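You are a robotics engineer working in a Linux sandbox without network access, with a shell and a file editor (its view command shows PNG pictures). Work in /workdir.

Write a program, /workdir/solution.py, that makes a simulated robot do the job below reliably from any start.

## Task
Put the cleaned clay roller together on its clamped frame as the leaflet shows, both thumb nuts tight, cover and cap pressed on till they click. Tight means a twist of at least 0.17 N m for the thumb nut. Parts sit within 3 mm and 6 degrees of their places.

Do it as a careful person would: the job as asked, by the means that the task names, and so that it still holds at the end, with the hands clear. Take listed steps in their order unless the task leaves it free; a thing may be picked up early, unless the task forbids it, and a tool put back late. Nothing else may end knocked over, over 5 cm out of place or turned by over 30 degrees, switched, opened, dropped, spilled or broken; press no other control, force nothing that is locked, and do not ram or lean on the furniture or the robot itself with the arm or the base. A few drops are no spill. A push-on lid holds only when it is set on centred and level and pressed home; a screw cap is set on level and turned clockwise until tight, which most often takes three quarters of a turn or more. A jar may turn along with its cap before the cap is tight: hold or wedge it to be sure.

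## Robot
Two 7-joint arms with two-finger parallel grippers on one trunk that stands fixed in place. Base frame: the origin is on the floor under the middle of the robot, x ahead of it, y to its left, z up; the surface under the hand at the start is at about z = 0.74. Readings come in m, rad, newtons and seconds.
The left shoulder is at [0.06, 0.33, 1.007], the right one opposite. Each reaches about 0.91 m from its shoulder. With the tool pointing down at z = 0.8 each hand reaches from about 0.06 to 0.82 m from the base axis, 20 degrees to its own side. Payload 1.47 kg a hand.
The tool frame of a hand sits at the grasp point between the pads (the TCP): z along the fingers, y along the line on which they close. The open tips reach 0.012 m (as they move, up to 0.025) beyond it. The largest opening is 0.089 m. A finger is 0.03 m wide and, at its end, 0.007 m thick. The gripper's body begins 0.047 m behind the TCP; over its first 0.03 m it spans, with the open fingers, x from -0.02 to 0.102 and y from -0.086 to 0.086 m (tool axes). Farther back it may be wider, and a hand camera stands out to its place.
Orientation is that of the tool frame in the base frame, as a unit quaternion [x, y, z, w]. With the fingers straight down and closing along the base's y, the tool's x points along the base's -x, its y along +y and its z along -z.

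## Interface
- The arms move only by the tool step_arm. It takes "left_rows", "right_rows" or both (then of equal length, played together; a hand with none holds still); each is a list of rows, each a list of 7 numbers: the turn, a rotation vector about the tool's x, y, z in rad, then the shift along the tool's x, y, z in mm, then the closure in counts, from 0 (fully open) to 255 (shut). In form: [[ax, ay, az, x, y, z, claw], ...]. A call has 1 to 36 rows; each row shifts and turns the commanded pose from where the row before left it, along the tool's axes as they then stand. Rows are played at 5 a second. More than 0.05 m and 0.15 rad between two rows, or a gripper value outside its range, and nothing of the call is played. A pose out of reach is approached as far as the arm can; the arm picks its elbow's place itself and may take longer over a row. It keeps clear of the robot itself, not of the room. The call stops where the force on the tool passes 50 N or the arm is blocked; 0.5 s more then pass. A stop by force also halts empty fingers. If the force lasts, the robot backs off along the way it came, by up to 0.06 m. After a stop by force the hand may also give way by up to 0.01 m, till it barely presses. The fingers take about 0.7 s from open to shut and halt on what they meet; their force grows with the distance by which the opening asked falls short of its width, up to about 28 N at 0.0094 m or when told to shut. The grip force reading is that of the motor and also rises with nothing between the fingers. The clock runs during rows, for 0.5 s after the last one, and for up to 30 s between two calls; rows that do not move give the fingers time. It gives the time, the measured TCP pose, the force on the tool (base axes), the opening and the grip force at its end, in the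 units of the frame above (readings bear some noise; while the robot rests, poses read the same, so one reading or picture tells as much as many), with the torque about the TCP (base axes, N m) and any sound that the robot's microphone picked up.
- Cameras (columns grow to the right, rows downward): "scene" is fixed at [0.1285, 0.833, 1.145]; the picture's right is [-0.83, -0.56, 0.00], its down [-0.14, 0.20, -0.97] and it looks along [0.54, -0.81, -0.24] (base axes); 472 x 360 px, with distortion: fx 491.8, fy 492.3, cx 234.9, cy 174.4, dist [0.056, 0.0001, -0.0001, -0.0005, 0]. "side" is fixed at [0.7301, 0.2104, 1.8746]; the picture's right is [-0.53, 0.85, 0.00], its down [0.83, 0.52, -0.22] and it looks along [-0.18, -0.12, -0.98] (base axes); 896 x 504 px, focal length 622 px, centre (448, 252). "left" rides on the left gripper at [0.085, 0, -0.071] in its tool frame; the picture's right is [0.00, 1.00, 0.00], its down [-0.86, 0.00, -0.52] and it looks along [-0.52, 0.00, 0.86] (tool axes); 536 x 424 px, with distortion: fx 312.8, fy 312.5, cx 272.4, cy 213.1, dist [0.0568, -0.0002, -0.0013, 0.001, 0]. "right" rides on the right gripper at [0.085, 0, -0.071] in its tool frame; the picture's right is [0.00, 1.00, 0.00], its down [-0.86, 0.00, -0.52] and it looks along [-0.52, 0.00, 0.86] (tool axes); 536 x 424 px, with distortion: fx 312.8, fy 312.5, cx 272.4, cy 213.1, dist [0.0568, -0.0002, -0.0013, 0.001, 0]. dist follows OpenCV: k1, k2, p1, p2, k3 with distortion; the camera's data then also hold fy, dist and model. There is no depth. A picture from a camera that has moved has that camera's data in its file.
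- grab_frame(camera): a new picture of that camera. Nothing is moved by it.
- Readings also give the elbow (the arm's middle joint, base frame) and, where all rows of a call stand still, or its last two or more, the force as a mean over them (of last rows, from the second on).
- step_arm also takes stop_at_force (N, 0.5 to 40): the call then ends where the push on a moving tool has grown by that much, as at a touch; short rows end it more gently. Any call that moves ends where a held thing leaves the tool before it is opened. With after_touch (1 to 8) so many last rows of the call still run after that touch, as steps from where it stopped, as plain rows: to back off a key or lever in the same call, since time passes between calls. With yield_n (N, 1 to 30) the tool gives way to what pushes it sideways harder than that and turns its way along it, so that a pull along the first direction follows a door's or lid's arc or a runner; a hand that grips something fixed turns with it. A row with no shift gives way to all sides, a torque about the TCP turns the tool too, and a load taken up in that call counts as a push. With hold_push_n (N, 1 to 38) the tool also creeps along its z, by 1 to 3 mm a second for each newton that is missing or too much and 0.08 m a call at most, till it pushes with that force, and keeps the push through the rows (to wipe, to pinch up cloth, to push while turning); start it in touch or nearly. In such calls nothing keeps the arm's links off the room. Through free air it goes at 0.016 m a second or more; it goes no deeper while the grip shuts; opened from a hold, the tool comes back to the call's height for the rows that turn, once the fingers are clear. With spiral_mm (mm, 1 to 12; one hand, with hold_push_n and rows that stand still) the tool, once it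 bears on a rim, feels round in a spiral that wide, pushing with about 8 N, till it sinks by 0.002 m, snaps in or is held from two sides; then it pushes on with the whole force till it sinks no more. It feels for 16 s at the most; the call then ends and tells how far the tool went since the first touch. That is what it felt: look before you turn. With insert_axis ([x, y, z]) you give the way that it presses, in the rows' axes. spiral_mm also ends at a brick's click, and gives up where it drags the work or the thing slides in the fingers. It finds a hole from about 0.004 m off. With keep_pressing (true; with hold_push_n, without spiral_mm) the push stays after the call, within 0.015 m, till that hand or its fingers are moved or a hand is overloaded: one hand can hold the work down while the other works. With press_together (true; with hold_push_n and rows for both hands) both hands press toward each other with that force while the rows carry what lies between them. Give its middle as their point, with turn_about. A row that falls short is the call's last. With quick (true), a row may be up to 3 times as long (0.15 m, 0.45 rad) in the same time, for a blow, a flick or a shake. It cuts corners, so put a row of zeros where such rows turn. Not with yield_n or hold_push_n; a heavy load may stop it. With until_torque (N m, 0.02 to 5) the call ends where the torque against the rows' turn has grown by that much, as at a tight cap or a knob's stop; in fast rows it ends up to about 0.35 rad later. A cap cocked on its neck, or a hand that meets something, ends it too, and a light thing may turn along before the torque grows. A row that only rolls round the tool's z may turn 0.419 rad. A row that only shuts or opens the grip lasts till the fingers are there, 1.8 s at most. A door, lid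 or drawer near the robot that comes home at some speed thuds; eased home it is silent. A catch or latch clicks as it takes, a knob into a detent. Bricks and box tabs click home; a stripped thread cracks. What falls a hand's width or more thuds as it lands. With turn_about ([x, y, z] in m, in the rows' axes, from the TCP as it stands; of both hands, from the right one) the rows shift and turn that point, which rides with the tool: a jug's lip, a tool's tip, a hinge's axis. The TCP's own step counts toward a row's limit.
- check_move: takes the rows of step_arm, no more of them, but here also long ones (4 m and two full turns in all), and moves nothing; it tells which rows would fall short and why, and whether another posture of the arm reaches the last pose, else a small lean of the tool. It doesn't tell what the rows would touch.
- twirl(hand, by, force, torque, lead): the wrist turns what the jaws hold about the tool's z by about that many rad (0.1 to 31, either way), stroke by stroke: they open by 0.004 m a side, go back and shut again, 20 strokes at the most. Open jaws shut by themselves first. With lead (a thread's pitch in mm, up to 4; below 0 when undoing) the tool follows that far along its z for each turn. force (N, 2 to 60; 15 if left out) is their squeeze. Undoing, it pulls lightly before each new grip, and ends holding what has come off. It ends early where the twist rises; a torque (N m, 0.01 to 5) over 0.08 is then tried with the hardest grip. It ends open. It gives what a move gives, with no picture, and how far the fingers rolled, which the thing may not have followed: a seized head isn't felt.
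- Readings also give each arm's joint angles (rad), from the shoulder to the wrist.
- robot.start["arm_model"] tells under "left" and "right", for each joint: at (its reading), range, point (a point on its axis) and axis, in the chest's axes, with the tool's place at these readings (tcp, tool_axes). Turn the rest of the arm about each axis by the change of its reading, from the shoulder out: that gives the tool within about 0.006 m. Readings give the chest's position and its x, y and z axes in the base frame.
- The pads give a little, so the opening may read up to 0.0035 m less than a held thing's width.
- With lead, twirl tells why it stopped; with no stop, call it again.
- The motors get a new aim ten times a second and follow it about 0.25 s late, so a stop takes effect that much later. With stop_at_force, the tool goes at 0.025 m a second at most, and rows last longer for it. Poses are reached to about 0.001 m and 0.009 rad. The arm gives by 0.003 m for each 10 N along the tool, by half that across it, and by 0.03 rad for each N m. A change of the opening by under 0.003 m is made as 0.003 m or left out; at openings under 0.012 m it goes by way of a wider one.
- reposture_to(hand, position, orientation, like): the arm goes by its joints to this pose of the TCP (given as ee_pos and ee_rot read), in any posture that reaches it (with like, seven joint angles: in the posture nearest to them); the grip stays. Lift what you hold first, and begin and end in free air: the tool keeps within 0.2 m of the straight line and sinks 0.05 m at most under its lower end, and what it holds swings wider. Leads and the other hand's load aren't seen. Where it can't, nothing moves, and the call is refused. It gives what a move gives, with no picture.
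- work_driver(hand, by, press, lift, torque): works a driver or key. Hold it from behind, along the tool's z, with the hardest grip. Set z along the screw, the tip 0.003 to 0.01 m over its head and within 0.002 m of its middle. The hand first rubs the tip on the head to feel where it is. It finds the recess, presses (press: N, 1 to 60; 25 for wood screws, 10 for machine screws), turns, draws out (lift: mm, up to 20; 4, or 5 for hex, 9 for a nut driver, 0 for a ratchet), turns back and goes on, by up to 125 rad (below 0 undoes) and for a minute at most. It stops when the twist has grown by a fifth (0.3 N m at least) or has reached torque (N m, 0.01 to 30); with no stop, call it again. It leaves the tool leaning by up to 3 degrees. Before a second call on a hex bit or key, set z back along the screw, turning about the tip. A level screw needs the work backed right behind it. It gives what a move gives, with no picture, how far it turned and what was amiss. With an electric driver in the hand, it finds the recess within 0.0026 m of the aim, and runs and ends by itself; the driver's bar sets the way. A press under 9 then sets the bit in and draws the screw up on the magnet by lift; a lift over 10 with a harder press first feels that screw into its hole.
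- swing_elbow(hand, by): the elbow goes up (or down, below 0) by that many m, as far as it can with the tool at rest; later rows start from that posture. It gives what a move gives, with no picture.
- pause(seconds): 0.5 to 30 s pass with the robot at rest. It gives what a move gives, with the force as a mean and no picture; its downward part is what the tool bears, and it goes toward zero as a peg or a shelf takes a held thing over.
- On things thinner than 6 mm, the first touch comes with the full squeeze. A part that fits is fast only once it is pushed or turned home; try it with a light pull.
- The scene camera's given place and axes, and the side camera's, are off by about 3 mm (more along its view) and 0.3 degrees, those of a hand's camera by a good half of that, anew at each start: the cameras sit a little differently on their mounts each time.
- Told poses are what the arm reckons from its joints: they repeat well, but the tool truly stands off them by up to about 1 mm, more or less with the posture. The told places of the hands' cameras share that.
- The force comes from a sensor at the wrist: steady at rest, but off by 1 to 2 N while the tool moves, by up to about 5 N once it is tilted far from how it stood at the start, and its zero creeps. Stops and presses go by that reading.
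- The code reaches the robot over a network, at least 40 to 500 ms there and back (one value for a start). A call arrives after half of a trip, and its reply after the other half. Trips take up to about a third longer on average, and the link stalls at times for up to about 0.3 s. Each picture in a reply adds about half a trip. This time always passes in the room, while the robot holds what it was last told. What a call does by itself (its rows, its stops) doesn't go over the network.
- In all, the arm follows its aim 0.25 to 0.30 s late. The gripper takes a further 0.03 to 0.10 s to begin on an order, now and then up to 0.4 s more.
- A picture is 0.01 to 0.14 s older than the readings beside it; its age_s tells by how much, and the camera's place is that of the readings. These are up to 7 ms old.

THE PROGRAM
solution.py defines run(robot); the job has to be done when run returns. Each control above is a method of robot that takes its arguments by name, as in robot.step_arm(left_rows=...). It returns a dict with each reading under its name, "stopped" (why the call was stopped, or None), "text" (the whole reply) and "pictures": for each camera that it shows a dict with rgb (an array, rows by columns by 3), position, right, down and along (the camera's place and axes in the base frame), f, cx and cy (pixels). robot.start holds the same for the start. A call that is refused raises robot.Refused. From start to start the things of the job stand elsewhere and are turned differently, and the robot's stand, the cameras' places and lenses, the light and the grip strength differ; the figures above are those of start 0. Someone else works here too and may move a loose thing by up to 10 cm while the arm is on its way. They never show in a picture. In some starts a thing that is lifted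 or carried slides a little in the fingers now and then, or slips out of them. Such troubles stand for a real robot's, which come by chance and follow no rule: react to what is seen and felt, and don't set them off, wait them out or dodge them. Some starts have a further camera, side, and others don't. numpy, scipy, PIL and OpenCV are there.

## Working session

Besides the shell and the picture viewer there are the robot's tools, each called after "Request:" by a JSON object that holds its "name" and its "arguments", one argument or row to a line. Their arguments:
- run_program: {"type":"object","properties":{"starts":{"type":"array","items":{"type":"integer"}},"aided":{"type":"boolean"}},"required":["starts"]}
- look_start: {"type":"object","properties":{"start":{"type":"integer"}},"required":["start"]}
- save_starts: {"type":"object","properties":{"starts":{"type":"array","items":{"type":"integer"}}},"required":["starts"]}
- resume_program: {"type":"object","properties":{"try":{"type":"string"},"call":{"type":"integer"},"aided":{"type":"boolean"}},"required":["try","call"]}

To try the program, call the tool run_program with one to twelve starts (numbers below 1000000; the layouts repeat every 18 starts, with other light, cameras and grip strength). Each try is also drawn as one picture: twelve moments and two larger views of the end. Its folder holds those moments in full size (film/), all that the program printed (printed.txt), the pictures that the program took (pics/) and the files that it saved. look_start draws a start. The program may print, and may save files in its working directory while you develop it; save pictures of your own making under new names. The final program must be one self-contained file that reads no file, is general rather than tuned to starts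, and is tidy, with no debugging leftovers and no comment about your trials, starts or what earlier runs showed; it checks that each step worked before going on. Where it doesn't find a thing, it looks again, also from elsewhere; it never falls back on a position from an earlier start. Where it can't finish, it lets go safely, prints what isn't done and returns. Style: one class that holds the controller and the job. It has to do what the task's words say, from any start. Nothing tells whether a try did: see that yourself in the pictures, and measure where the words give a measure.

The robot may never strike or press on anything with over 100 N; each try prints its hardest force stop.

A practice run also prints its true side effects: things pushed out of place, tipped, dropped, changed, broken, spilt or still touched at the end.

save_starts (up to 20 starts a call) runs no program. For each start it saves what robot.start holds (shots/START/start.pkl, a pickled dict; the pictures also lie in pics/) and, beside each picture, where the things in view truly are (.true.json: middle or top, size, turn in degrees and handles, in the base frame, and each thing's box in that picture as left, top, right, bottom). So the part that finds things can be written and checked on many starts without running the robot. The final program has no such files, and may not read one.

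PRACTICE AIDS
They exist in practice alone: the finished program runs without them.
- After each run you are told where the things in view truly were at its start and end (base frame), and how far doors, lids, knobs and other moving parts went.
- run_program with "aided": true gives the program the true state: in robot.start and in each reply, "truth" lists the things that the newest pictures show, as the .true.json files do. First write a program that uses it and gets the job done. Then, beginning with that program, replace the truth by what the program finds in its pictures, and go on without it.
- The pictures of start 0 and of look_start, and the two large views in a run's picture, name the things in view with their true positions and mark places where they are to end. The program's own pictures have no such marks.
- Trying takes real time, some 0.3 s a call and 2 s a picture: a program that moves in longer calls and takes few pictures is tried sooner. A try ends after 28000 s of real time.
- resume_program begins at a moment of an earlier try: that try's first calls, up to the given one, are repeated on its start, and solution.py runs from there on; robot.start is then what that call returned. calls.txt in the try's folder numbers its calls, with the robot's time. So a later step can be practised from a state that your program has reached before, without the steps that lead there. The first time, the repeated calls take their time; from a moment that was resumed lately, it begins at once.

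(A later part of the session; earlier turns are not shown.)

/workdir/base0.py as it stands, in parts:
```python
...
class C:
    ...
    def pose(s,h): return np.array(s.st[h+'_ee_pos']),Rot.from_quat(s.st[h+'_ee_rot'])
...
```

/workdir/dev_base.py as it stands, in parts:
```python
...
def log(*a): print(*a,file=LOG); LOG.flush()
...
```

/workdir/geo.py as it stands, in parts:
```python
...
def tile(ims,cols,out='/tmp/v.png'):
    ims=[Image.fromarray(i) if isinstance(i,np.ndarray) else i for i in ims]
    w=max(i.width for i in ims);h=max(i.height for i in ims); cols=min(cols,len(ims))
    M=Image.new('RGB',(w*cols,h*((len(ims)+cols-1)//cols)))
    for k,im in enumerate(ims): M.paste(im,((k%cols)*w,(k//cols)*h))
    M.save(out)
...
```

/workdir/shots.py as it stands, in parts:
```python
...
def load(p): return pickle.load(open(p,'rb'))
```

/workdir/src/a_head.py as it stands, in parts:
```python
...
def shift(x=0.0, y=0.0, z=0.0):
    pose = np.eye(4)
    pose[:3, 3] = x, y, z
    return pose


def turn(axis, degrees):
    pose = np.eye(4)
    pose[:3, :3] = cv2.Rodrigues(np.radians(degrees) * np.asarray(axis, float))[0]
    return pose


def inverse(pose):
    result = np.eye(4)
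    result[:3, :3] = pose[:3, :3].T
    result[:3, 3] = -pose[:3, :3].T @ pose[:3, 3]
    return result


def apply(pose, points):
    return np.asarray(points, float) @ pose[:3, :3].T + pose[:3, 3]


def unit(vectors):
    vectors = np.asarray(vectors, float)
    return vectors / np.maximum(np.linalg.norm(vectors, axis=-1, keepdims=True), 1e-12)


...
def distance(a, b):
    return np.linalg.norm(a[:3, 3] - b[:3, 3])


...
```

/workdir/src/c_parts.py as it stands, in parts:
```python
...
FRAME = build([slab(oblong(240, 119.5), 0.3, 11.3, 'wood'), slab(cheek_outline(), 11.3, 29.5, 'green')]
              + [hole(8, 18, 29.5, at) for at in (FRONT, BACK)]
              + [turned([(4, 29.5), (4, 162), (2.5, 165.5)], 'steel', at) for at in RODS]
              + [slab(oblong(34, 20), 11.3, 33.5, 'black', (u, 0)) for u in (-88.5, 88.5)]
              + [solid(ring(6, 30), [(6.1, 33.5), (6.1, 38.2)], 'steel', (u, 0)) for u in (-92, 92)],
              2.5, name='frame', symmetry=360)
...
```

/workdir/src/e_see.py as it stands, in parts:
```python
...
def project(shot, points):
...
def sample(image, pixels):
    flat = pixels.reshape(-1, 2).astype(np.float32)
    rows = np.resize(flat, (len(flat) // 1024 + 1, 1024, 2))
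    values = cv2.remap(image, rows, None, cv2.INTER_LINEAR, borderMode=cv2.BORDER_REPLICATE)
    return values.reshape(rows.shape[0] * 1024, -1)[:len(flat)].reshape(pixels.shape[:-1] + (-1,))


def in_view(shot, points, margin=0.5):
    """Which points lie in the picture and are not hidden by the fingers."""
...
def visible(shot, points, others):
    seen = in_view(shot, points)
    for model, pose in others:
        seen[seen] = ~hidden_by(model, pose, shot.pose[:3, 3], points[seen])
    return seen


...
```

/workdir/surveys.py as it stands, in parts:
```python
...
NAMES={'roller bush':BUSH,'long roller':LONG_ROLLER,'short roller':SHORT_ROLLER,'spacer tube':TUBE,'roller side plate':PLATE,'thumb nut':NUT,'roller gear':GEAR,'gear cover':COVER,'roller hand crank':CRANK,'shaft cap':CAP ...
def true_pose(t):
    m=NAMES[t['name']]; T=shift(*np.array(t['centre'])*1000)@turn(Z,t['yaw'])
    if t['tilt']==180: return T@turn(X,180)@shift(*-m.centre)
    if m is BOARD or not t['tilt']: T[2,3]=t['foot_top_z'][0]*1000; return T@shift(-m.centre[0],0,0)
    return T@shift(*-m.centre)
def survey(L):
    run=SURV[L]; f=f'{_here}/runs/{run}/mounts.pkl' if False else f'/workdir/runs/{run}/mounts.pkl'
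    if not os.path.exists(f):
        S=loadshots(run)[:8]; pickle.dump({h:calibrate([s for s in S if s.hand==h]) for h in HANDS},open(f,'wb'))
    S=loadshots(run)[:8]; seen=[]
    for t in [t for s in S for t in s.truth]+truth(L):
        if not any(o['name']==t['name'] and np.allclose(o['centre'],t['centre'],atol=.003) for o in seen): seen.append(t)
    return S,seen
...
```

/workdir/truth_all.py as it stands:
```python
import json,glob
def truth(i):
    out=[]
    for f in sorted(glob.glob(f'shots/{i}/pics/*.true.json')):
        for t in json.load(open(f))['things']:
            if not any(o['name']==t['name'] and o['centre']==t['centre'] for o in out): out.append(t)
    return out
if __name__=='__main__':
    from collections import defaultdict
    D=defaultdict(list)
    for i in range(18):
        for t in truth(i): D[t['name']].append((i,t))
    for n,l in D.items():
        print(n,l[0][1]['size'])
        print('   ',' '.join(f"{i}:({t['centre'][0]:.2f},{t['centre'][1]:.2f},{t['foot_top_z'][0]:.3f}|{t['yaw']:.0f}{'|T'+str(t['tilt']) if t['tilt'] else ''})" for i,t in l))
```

View /tmp/v.png

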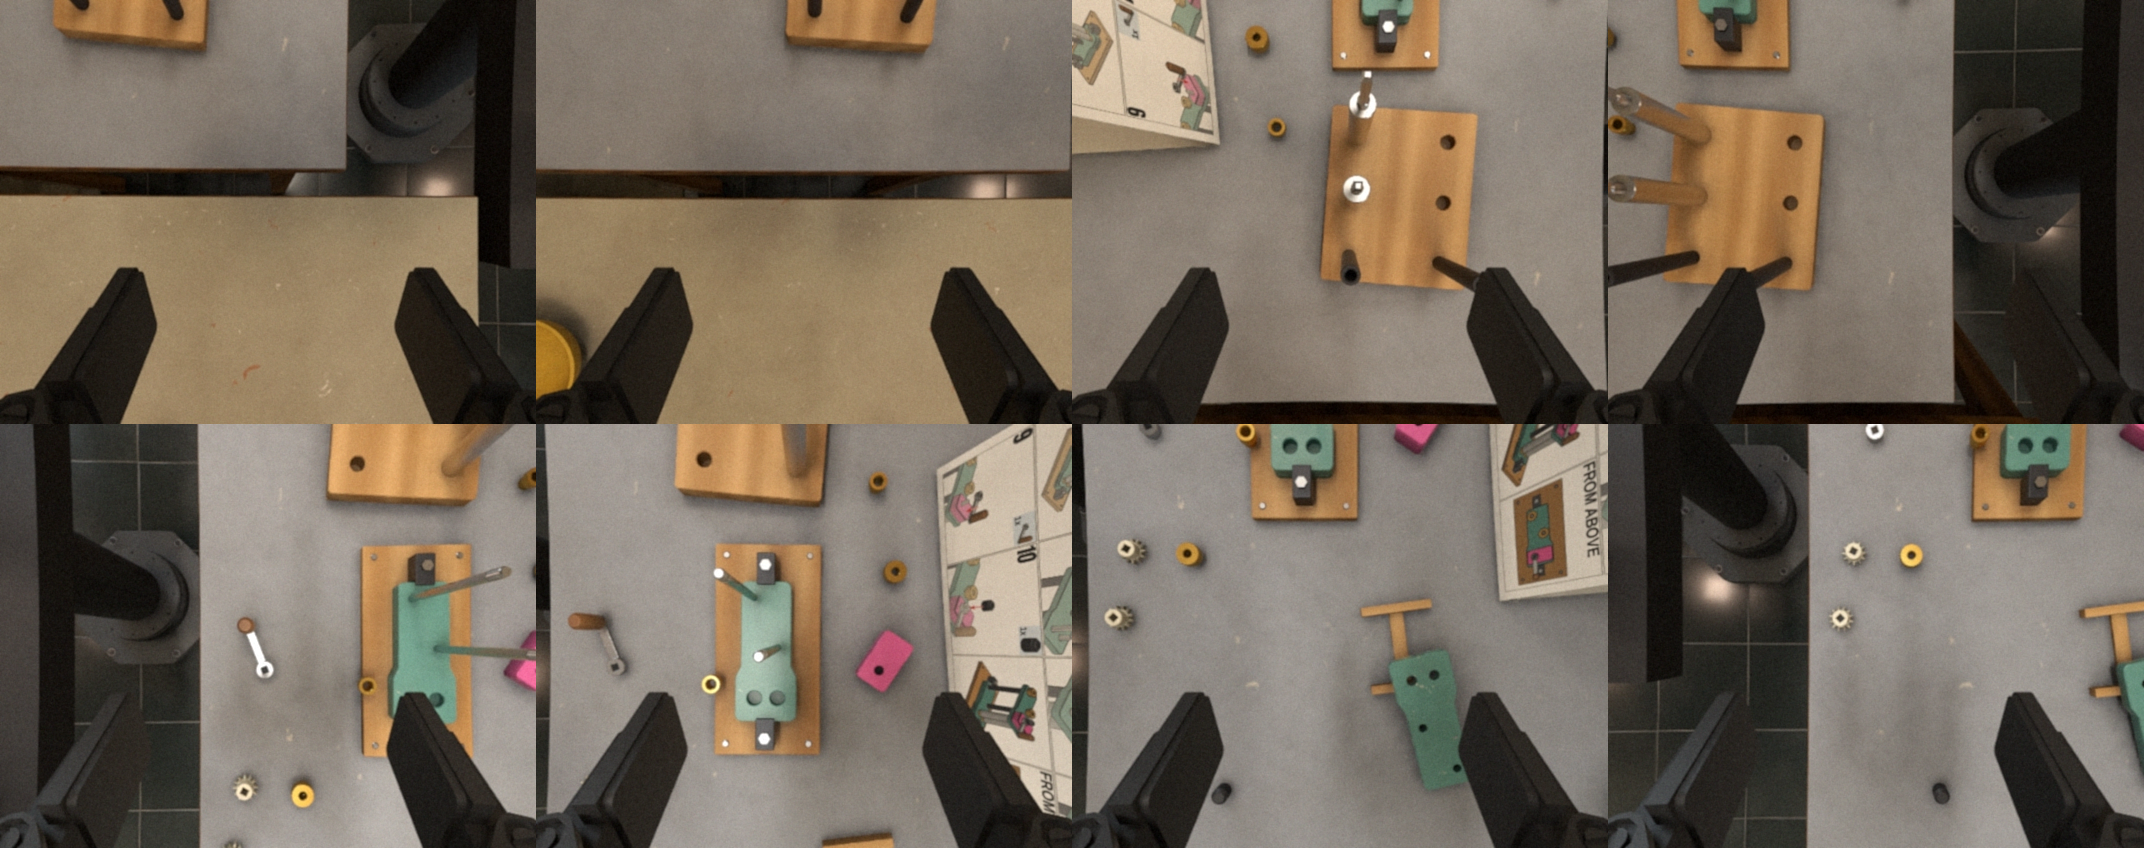

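```bash
cd /workdir && cat > colstat.py <<'E'
from surveys import *
F=json.load(open('frames.json'))
rows=[]
for L in range(18):
    S,T=survey(L)
    items=[(NAMES[t['name']],true_pose(t),t) for t in T if t['name'] in NAMES]
    fr=np.array(F[str(L)]); fr=shift(fr[0,3],fr[1,3],740)@turn(Z,-90); items.append((FRAME,fr,None))
    tabs=[]
    for s in S:
        g=np.stack(np.meshgrid(np.arange(280,700,10.),fr[1,3]+np.arange(-500,420,10.)),-1).reshape(-1,2); g=np.c_[g,np.full(len(g),740.)]
        g=g[in_view(s,g,4)]
        if len(g)<100: tabs.append(None); continue
        c=sample(s.rgb,project(s,g)); tab=np.median(c,0); tabs.append(tab)
        for q in c[::20]: rows.append((L,'table','table',q/tab))
        for m,P,t in items:
            if t and t['tilt'] not in(0,180): continue
            eye=apply(inverse(P),s.pose[:3,3]); ok=np.sum(m.normals*unit(eye-m.skin),1)>0.3
            idx=np.flatnonzero(ok); idx=idx[::max(1,len(idx)//60)]
            pts=apply(P,m.skin[idx]+0.8*m.normals[idx]); v=visible(s,pts,[(a,b) for a,b,_ in items if distance(b,P)<250])
            if v.sum()<5: continue
            for col,q in zip(m.colours[idx[v]],sample(s.rgb,project(s,apply(P,m.skin[idx[v]])))): rows.append((L,m.name,col,q/tab))
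    print(L,[None if t is None else t.round().astype(int).tolist() for t in tabs][1:7])
pickle.dump(rows,open('/tmp/col.pkl','wb'))
E
python3 colstat.py; cat > /tmp/p.py <<'E'
import pickle,numpy as np,cv2,sys
sys.path.insert(0,'/workdir')
from geo import tile
R=pickle.load(open('/tmp/col.pkl','rb'))
ims=[]
for col in ['table','wood','brass','ivory','brown','pink','green','black','steel']:
    q=np.log(np.array([r[3] for r in R if r[2]==col])+0.04); 
    a=q[:,0]-q[:,1]; b=q[:,1]-q[:,2]; l=q.mean(1)
    im=np.full((300,600,3),255,np.uint8)
    for k in np.arange(-1,2.01,.5):
        cv2.line(im,(int(100+k*100),0),(int(100+k*100),300),(200,200,200)); cv2.line(im,(0,int(200-k*100)),(600,int(200-k*100)),(200,200,200)); cv2.line(im,(int(300+100+k*100),0),(int(400+k*100),300),(200,200,200))
    cv2.line(im,(100,0),(100,300),(0,0,0)); cv2.line(im,(0,200),(600,200),(0,0,0)); cv2.line(im,(500,0),(500,300),(0,0,0))
    for x,y,z in list(zip(a,b,l))[::max(1,len(a)//4000)]:
        cv2.circle(im,(int(100+x*100),int(200-y*100)),0,(255,0,0)); cv2.circle(im,(int(500+z*100),int(200-y*100)),0,(0,0,255))
    cv2.putText(im,col,(5,15),0,.5,(0,0,0)); ims.append(im)
    print(col,len(a),*[np.percentile(v,[2,10,50,90,98]).round(2) for v in(a,b,l)])
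tile(ims,3)
E
python3 /tmp/p.py
```

```text
0 [[150, 126, 107], [149, 132, 118], [153, 135, 118], [171, 138, 116], [179, 146, 127], [190, 157, 138]]
1 [[146, 132, 118], [158, 147, 138], [152, 139, 125], [157, 147, 131], [165, 155, 140], [149, 139, 128]]
2 [[150, 128, 116], [164, 143, 132], [141, 122, 106], [159, 148, 140], [168, 159, 153], [161, 156, 151]]
3 [[124, 106, 75], [132, 119, 97], [115, 102, 82], [102, 105, 94], [105, 104, 97], [106, 110, 105]]
4 [[145, 132, 121], [168, 151, 142], [167, 151, 134], [166, 159, 152], [171, 165, 161], [176, 170, 167]]
5 [[155, 146, 138], [150, 146, 146], [164, 159, 155], [199, 191, 189], [181, 177, 175], [194, 192, 193]]
6 [[138, 125, 90], [145, 143, 133], [149, 143, 135], [157, 146, 135], [156, 147, 137], [141, 136, 129]]
7 [[154, 140, 121], [174, 160, 148], [180, 163, 150], [168, 157, 143], [162, 153, 139], [171, 164, 151]]
8 [[145, 134, 127], [166, 161, 161], [147, 140, 133], [165, 152, 139], [180, 168, 157], [182, 172, 162]]
9 [[143, 134, 125], [152, 144, 135], [148, 138, 128], [149, 135, 124], [154, 141, 128], [152, 142, 132]]
10 [[122, 117, 105], [124, 114, 103], [114, 110, 104], [143, 137, 132], [163, 154, 148], [156, 150, 146]]
11 [[130, 120, 95], [149, 142, 139], [142, 138, 131], [170, 162, 153], [176, 170, 163], [194, 188, 182]]
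12 [[112, 101, 94], [124, 117, 109], [126, 116, 109], [150, 131, 119], [138, 123, 110], [142, 129, 120]]
13 [[159, 141, 126], [165, 153, 145], [155, 140, 129], [153, 149, 144], [155, 152, 148], [158, 157, 154]]
14 [[163, 151, 145], [167, 158, 152], [137, 131, 122], [166, 157, 147], [170, 162, 154], [163, 156, 150]]
15 [[135, 129, 109], [148, 143, 144], [138, 131, 126], [163, 153, 146], [159, 148, 146], [171, 162, 162]]
16 [[129, 117, 106], [148, 135, 117], [135, 122, 100], [155, 143, 127], [156, 145, 130], [145, 139, 133]]
17 [[134, 125, 107], [137, 131, 126], [111, 110, 96], [153, 150, 140], [158, 155, 150], [166, 165, 161]]
table 9148 [-0.3  -0.06 -0.01  0.2   0.26] [-0.25 -0.07 -0.01  0.3   0.41] [-1.37 -0.73  0.03  0.15  0.22]
wood 7246 [-0.    0.15  0.22  0.26  0.29] [0.02 0.16 0.35 0.42 0.47] [-0.82 -0.4  -0.06  0.09  0.17]
brass 12859 [-0.06 -0.02  0.2   0.3   0.43] [0.02 0.17 0.57 0.85 1.26] [-1.61 -0.85 -0.23  0.34  0.54]
ivory 5963 [-0.05 -0.03  0.02  0.07  0.1 ] [0.   0.04 0.1  0.18 0.25] [-0.85 -0.42  0.06  0.43  0.5 ]
brown 971 [0.05 0.11 0.26 0.33 0.37] [0.02 0.08 0.27 0.42 0.47] [-1.03 -0.87 -0.41 -0.1  -0.02]
pink 2629 [0.21 0.4  0.61 0.73 0.76] [-0.43 -0.4  -0.33 -0.22 -0.11] [-0.79 -0.58  0.09  0.24  0.28]
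green 2136 [-0.37 -0.35 -0.3  -0.18 -0.08] [-0.    0.04  0.08  0.11  0.16] [-0.95 -0.49 -0.09  0.09  0.19]
black 4280 [-0.06 -0.02  0.02  0.18  0.26] [-0.2  -0.09  0.    0.21  0.38] [-1.71 -1.37 -0.85 -0.44 -0.15]
steel 4411 [-0.08 -0.04  0.04  0.26  0.29] [-0.14 -0.06  0.04  0.42  0.48] [-0.79 -0.53 -0.27  0.39  0.61]
```

View /tmp/v.png

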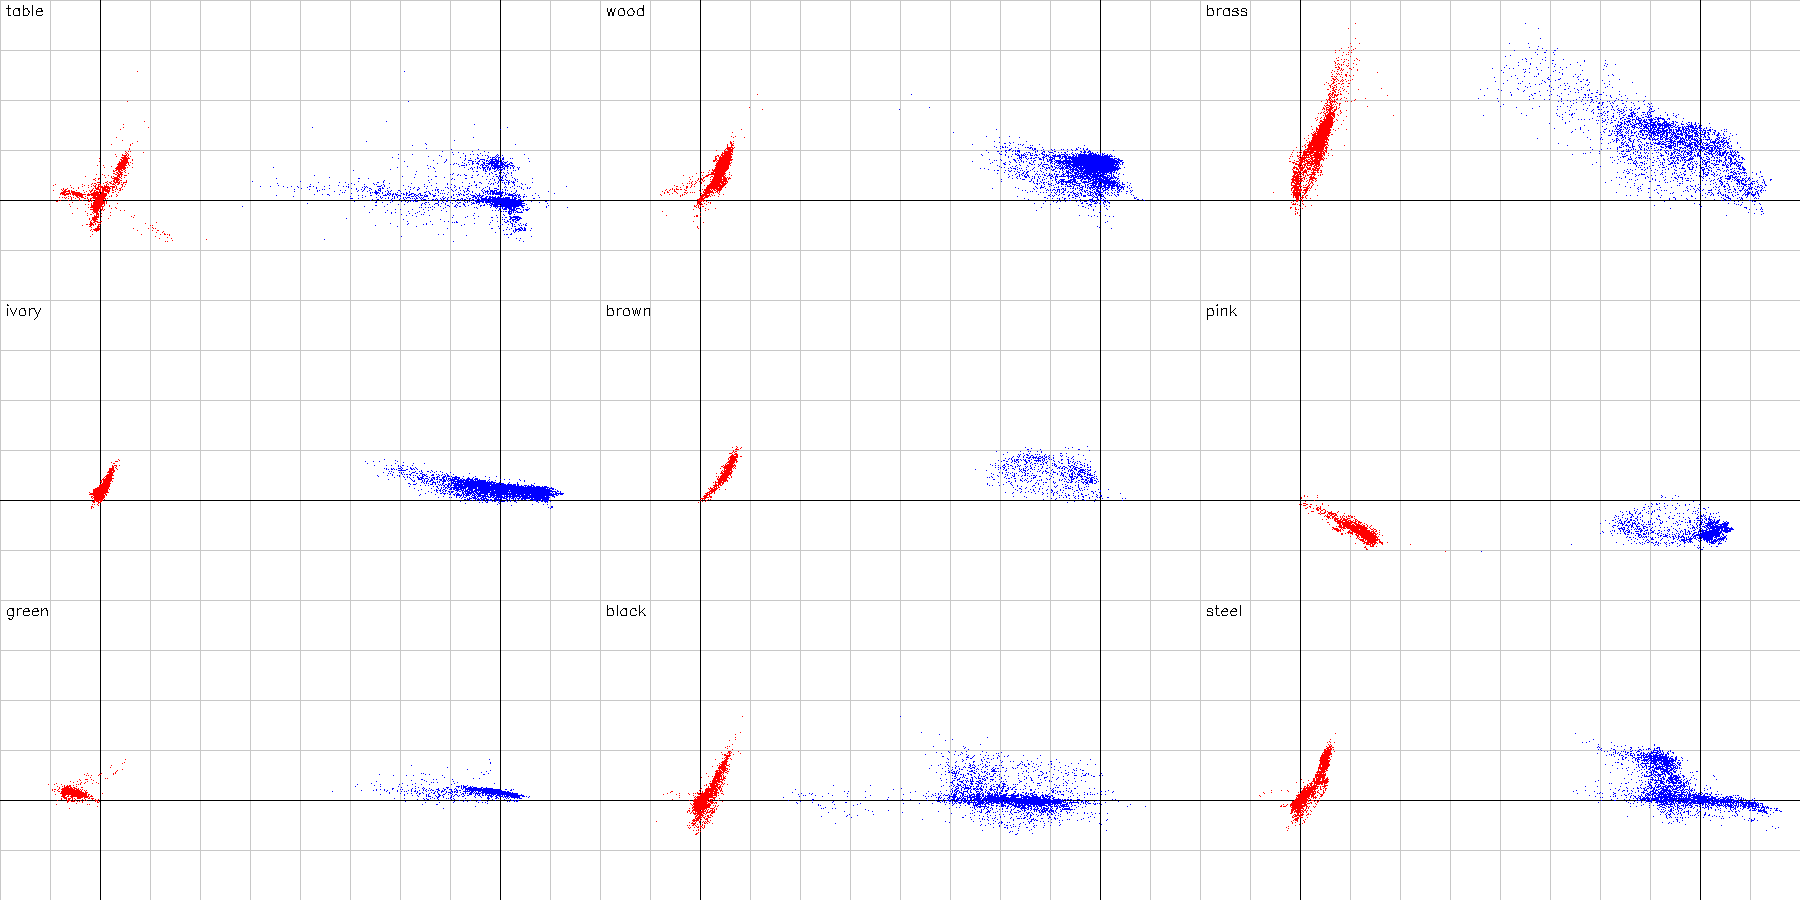

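```bash
cd /workdir && grep -E "=====|TRUE" runs/009_start9/log.txt | grep -v -E "bush|tube|nut" | cut -c1-140 | tail -22; python3 - <<'E'
import pickle
P=pickle.load(open('/workdir/runs/009_start9/shots.pkl','rb'))
for k,p in enumerate(P):
    if k>50 or p['tag'] in('long roller','short roller'):
        print(k,p['tag'],[(t['name'][:8],t['yaw'],t['tilt']) for t in p['truth'] if t['name'] in('long roller','short roller','roller gear','roller hand crank') and t['centre'][2]>0.8])
E
```

```text
===== long roller
   TRUE long roller [ 51.22 -12.86  23.66] yaw -1.1 lean 0.1 tilt 0
===== short roller
   TRUE short roller [51.26 13.14 23.66] yaw -92.1 lean 0.1 tilt 0
===== side plate
   TRUE roller side plate [  0.13  -0.75 139.81] yaw -0.1 lean 0.1 tilt 1
===== gear
   TRUE roller gear [  18.99 -157.81    0.66] yaw -76.1 lean 0.1 tilt 0
   TRUE roller gear [ 51.1  -11.83 151.66] yaw -91.1 lean 0.1 tilt 0
===== gear
   TRUE roller gear [ 51.14  12.17 151.66] yaw 9.9 lean 0.1 tilt 0
   TRUE roller gear [ 51.1  -12.83 151.66] yaw -86.1 lean 0.1 tilt 0
===== cover
   TRUE gear cover [ 51.12   0.17 151.66] yaw -0.1 lean 0.1 tilt 0
===== crank
   TRUE roller hand crank [ 52.36 -12.37 172.26] yaw -1.1 lean 0.1 tilt 5
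===== cap
   TRUE shaft cap [ 51.07 -12.83 181.66] yaw -89.1 lean 0.1 tilt 0
18 long roller [('long rol', -66.0, 0), ('short ro', -66.0, 0)]
19 long roller [('long rol', -66.0, 0), ('short ro', -66.0, 0)]
20 long roller [('long rol', -67.0, 0), ('short ro', -66.0, 0)]
21 long roller [('long rol', -91.0, 1), ('short ro', -66.0, 0)]
22 long roller [('long rol', -91.0, 0), ('short ro', -66.0, 0)]
23 short roller [('long rol', -91.0, 0), ('short ro', -66.0, 0)]
24 short roller [('long rol', -91.0, 0), ('short ro', -66.0, 0)]
25 short roller [('long rol', -91.0, 0), ('short ro', -66.0, 0)]
26 short roller [('long rol', -91.0, 0), ('short ro', 179.0, 0)]
27 short roller [('long rol', -91.0, 0), ('short ro', 178.0, 0)]
51 thumb nut [('long rol', -91.0, 0), ('short ro', 178.0, 0)]
52 thumb nut [('long rol', -91.0, 0), ('short ro', 178.0, 0)]
53 gear [('long rol', -91.0, 0), ('short ro', 178.0, 0)]
54 gear [('long rol', -91.0, 0), ('short ro', 178.0, 0)]
55 gear [('long rol', -91.0, 0), ('short ro', 178.0, 0)]
56 gear [('long rol', -91.0, 0), ('short ro', 178.0, 0), ('roller g', 180.0, 0)]
57 gear [('long rol', -91.0, 0), ('short ro', 178.0, 0), ('roller g', 179.0, 0)]
58 gear [('long rol', -91.0, 0), ('short ro', 178.0, 0), ('roller g', 179.0, 0)]
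59 gear [('long rol', -91.0, 0), ('short ro', 178.0, 0), ('roller g', 179.0, 0)]
60 gear [('long rol', -91.0, 0), ('short ro', 178.0, 0), ('roller g', 179.0, 0)]
61 gear [('long rol', -91.0, 0), ('roller g', -75.0, 1), ('short ro', 178.0, 0), ('roller g', 179.0, 0)]
62 gear [('long rol', -91.0, 0), ('roller g', -80.0, 0), ('short ro', -171.0, 0), ('roller g', -176.0, 0)]
63 cover [('long rol', -91.0, 0), ('roller g', -80.0, 0), ('short ro', -171.0, 0), ('roller g', -176.0, 0)]
64 cover [('long rol', -91.0, 0), ('roller g', -80.0, 0), ('short ro', -171.0, 0), ('roller g', -176.0, 0)]
65 cover [('long rol', -91.0, 0), ('roller g', -80.0, 0), ('short ro', -171.0, 0), ('roller g', -176.0, 0)]
66 cover [('long rol', -91.0, 0), ('roller g', -80.0, 0), ('short ro', -171.0, 0), ('roller g', -176.0, 0)]
67 cover [('long rol', -91.0, 0), ('roller g', -80.0, 0), ('short ro', -171.0, 0), ('roller g', -177.0, 0)]
68 crank [('long rol', -91.0, 0), ('roller g', -80.0, 0), ('short ro', -171.0, 0), ('roller g', -177.0, 0)]
69 crank [('long rol', -91.0, 0), ('roller g', -80.0, 0), ('short ro', -171.0, 0), ('roller g', -177.0, 0)]
70 crank [('long rol', -91.0, 0), ('roller g', -80.0, 0), ('short ro', -171.0, 0), ('roller g', -177.0, 0), ('roller h', 104.0, 0)]
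71 crank [('long rol', -91.0, 0), ('roller g', -80.0, 0), ('short ro', -171.0, 0), ('roller g', -177.0, 0), ('roller h', -90.0, 0)]
72 crank [('long rol', -91.0, 0), ('roller g', -77.0, 0), ('short ro', -171.0, 0), ('roller g', -177.0, 0), ('roller h', -91.0, 5)]
73 cap [('long rol', -91.0, 0), ('roller g', -77.0, 0), ('short ro', -171.0, 0), ('roller g', -177.0, 0), ('roller h', -91.0, 5)]
74 cap [('long rol', -91.0, 0), ('roller g', -77.0, 0), ('short ro', -171.0, 0), ('roller g', -177.0, 0), ('roller h', -91.0, 5)]
75 cap [('long rol', -91.0, 0), ('roller g', -77.0, 0), ('short ro', -171.0, 0), ('roller g', -177.0, 0), ('roller h', -91.0, 5)]
76 cap [('long rol', -91.0, 0), ('roller g', -77.0, 0), ('short ro', -171.0, 0), ('roller g', -177.0, 0), ('roller h', -91.0, 5)]
77 cap [('long rol', -90.0, 0), ('roller g', -77.0, 0), ('short ro', -171.0, 0), ('roller g', -178.0, 0), ('roller h', -90.0, 0)]
```

```bash
cd /workdir && python3 - <<'E'
import pickle
for r in ('002_start0','003_start0','005_start0','006_start0'):
    try:
        P=pickle.load(open(f'/workdir/runs/{r}/shots.pkl','rb')); print(r,[(k,p.get('tag')) for k,p in enumerate(P)])
    except Exception as e: print(r,e)
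E
ls pics | head; cat start0/pics/000_side.true.json 2>/dev/null | head -c 600; python3 -c "
import json;d=json.load(open('/workdir/shots/0/pics/000_side.true.json'));print(d.keys()); print([ (k,v) for k,v in d.items() if k!='things'])"
```

```text
002_start0 [Errno 2] No such file or directory: '/workdir/runs/002_start0/shots.pkl'
003_start0 [(0, 'gear'), (1, 'gear'), (2, 'gear'), (3, 'cap'), (4, 'cap'), (5, 'cap'), (6, 'nut'), (7, 'nut'), (8, 'nut'), (9, 'cover'), (10, 'cover'), (11, 'cover'), (12, 'crank'), (13, 'crank'), (14, 'crank'), (15, 'plate'), (16, 'plate'), (17, 'plate'), (18, 'rest'), (19, 'frame'), (20, 'frame'), (21, 'frame'), (22, 'frame'), (23, 'frame'), (24, 'frame'), (25, 'rods'), (26, 'rods'), (27, 'frame'), (28, 'board'), (29, 'board'), (30, 'board'), (31, 'board')]
005_start0 [(0, 'claw0'), (1, 'claw80'), (2, 'claw160'), (3, 'claw200'), (4, 'claw255'), (5, 'claw0'), (6, 'claw80'), (7, 'claw160'), (8, 'claw200'), (9, 'claw255'), (10, 'hand side'), (11, 'hand back 0'), (12, 'hand back 100'), (13, 'hand back 180'), (14, 'hand back 255'), (15, 'hand back near'), (16, 'hand back 180'), (17, 'hand back 100'), (18, 'hand back 0'), (19, 'hand back'), (20, 'hand side near'), (21, 'hand side high')]
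006_start0 [(0, 'nut pre'), (1, 'nut held'), (2, 'nut lifted'), (3, 'nut'), (4, 'nut'), (5, 'gear pre'), (6, 'gear held'), (7, 'gear lifted'), (8, 'gear'), (9, 'gear'), (10, 'bush pre'), (11, 'bush held'), (12, 'bush lifted'), (13, 'bush'), (14, 'bush'), (15, 'tube pre'), (16, 'tube held'), (17, 'tube lifted'), (18, 'tube'), (19, 'tube'), (20, 'cap pre'), (21, 'cap held'), (22, 'cap lifted'), (23, 'cap'), (24, 'cap'), (25, 'crank pre'), (26, 'crank held'), (27, 'crank lifted'), (28, 'crank'), (29, 'crank'), (30, ''), (31, ''), (32, ''), (33, 'cover pre'), (34, 'cover held'), (35, 'cover lifted'), (36, 'cover'), (37, 'cover'), (38, 'cover')]
dict_keys(['time_s', 'things'])
[('time_s', 0.0)]
```

```bash
cd /workdir && ls runs/002_start0/pics | head -40; cat > /tmp/lf.py <<'E'
import sys; sys.path.insert(0,'/workdir')
from PIL import Image
import glob
fs=sorted(glob.glob('/workdir/runs/002_start0/pics/*.png'))
from geo import tile
tile([Image.open(f).resize((268,212)) for f in fs],6)
E
python3 /tmp/lf.py
```

```text
000_left.json
000_left.png
000_right.json
000_right.png
000_scene.json
000_scene.png
000_side.json
000_side.png
005_left.json
005_left.png
007_left.json
007_left.png
009_left.json
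009_left.png
012_left.json
012_left.png
014_left.json
014_left.png
```

View /tmp/v.png

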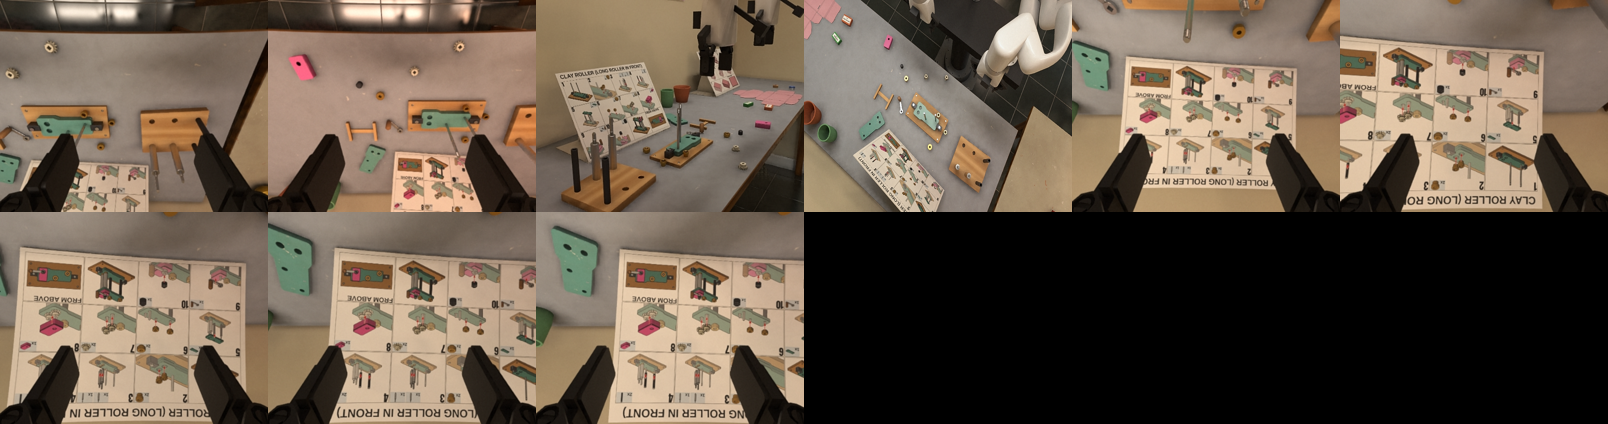

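```bash
cd /workdir && cat > /tmp/lf.py <<'E'
import sys; sys.path.insert(0,'/workdir')
from PIL import Image
from geo import tile
ims=[]
for i in list(range(18))+[25,43,1000,123457]:
    im=Image.open(f'/workdir/shots/{i}/pics/000_scene.png').crop((0,90,260,290)).resize((390,300),Image.BICUBIC); ims.append(im)
tile(ims,6)
E
python3 /tmp/lf.py
```

```text
(no output)
```

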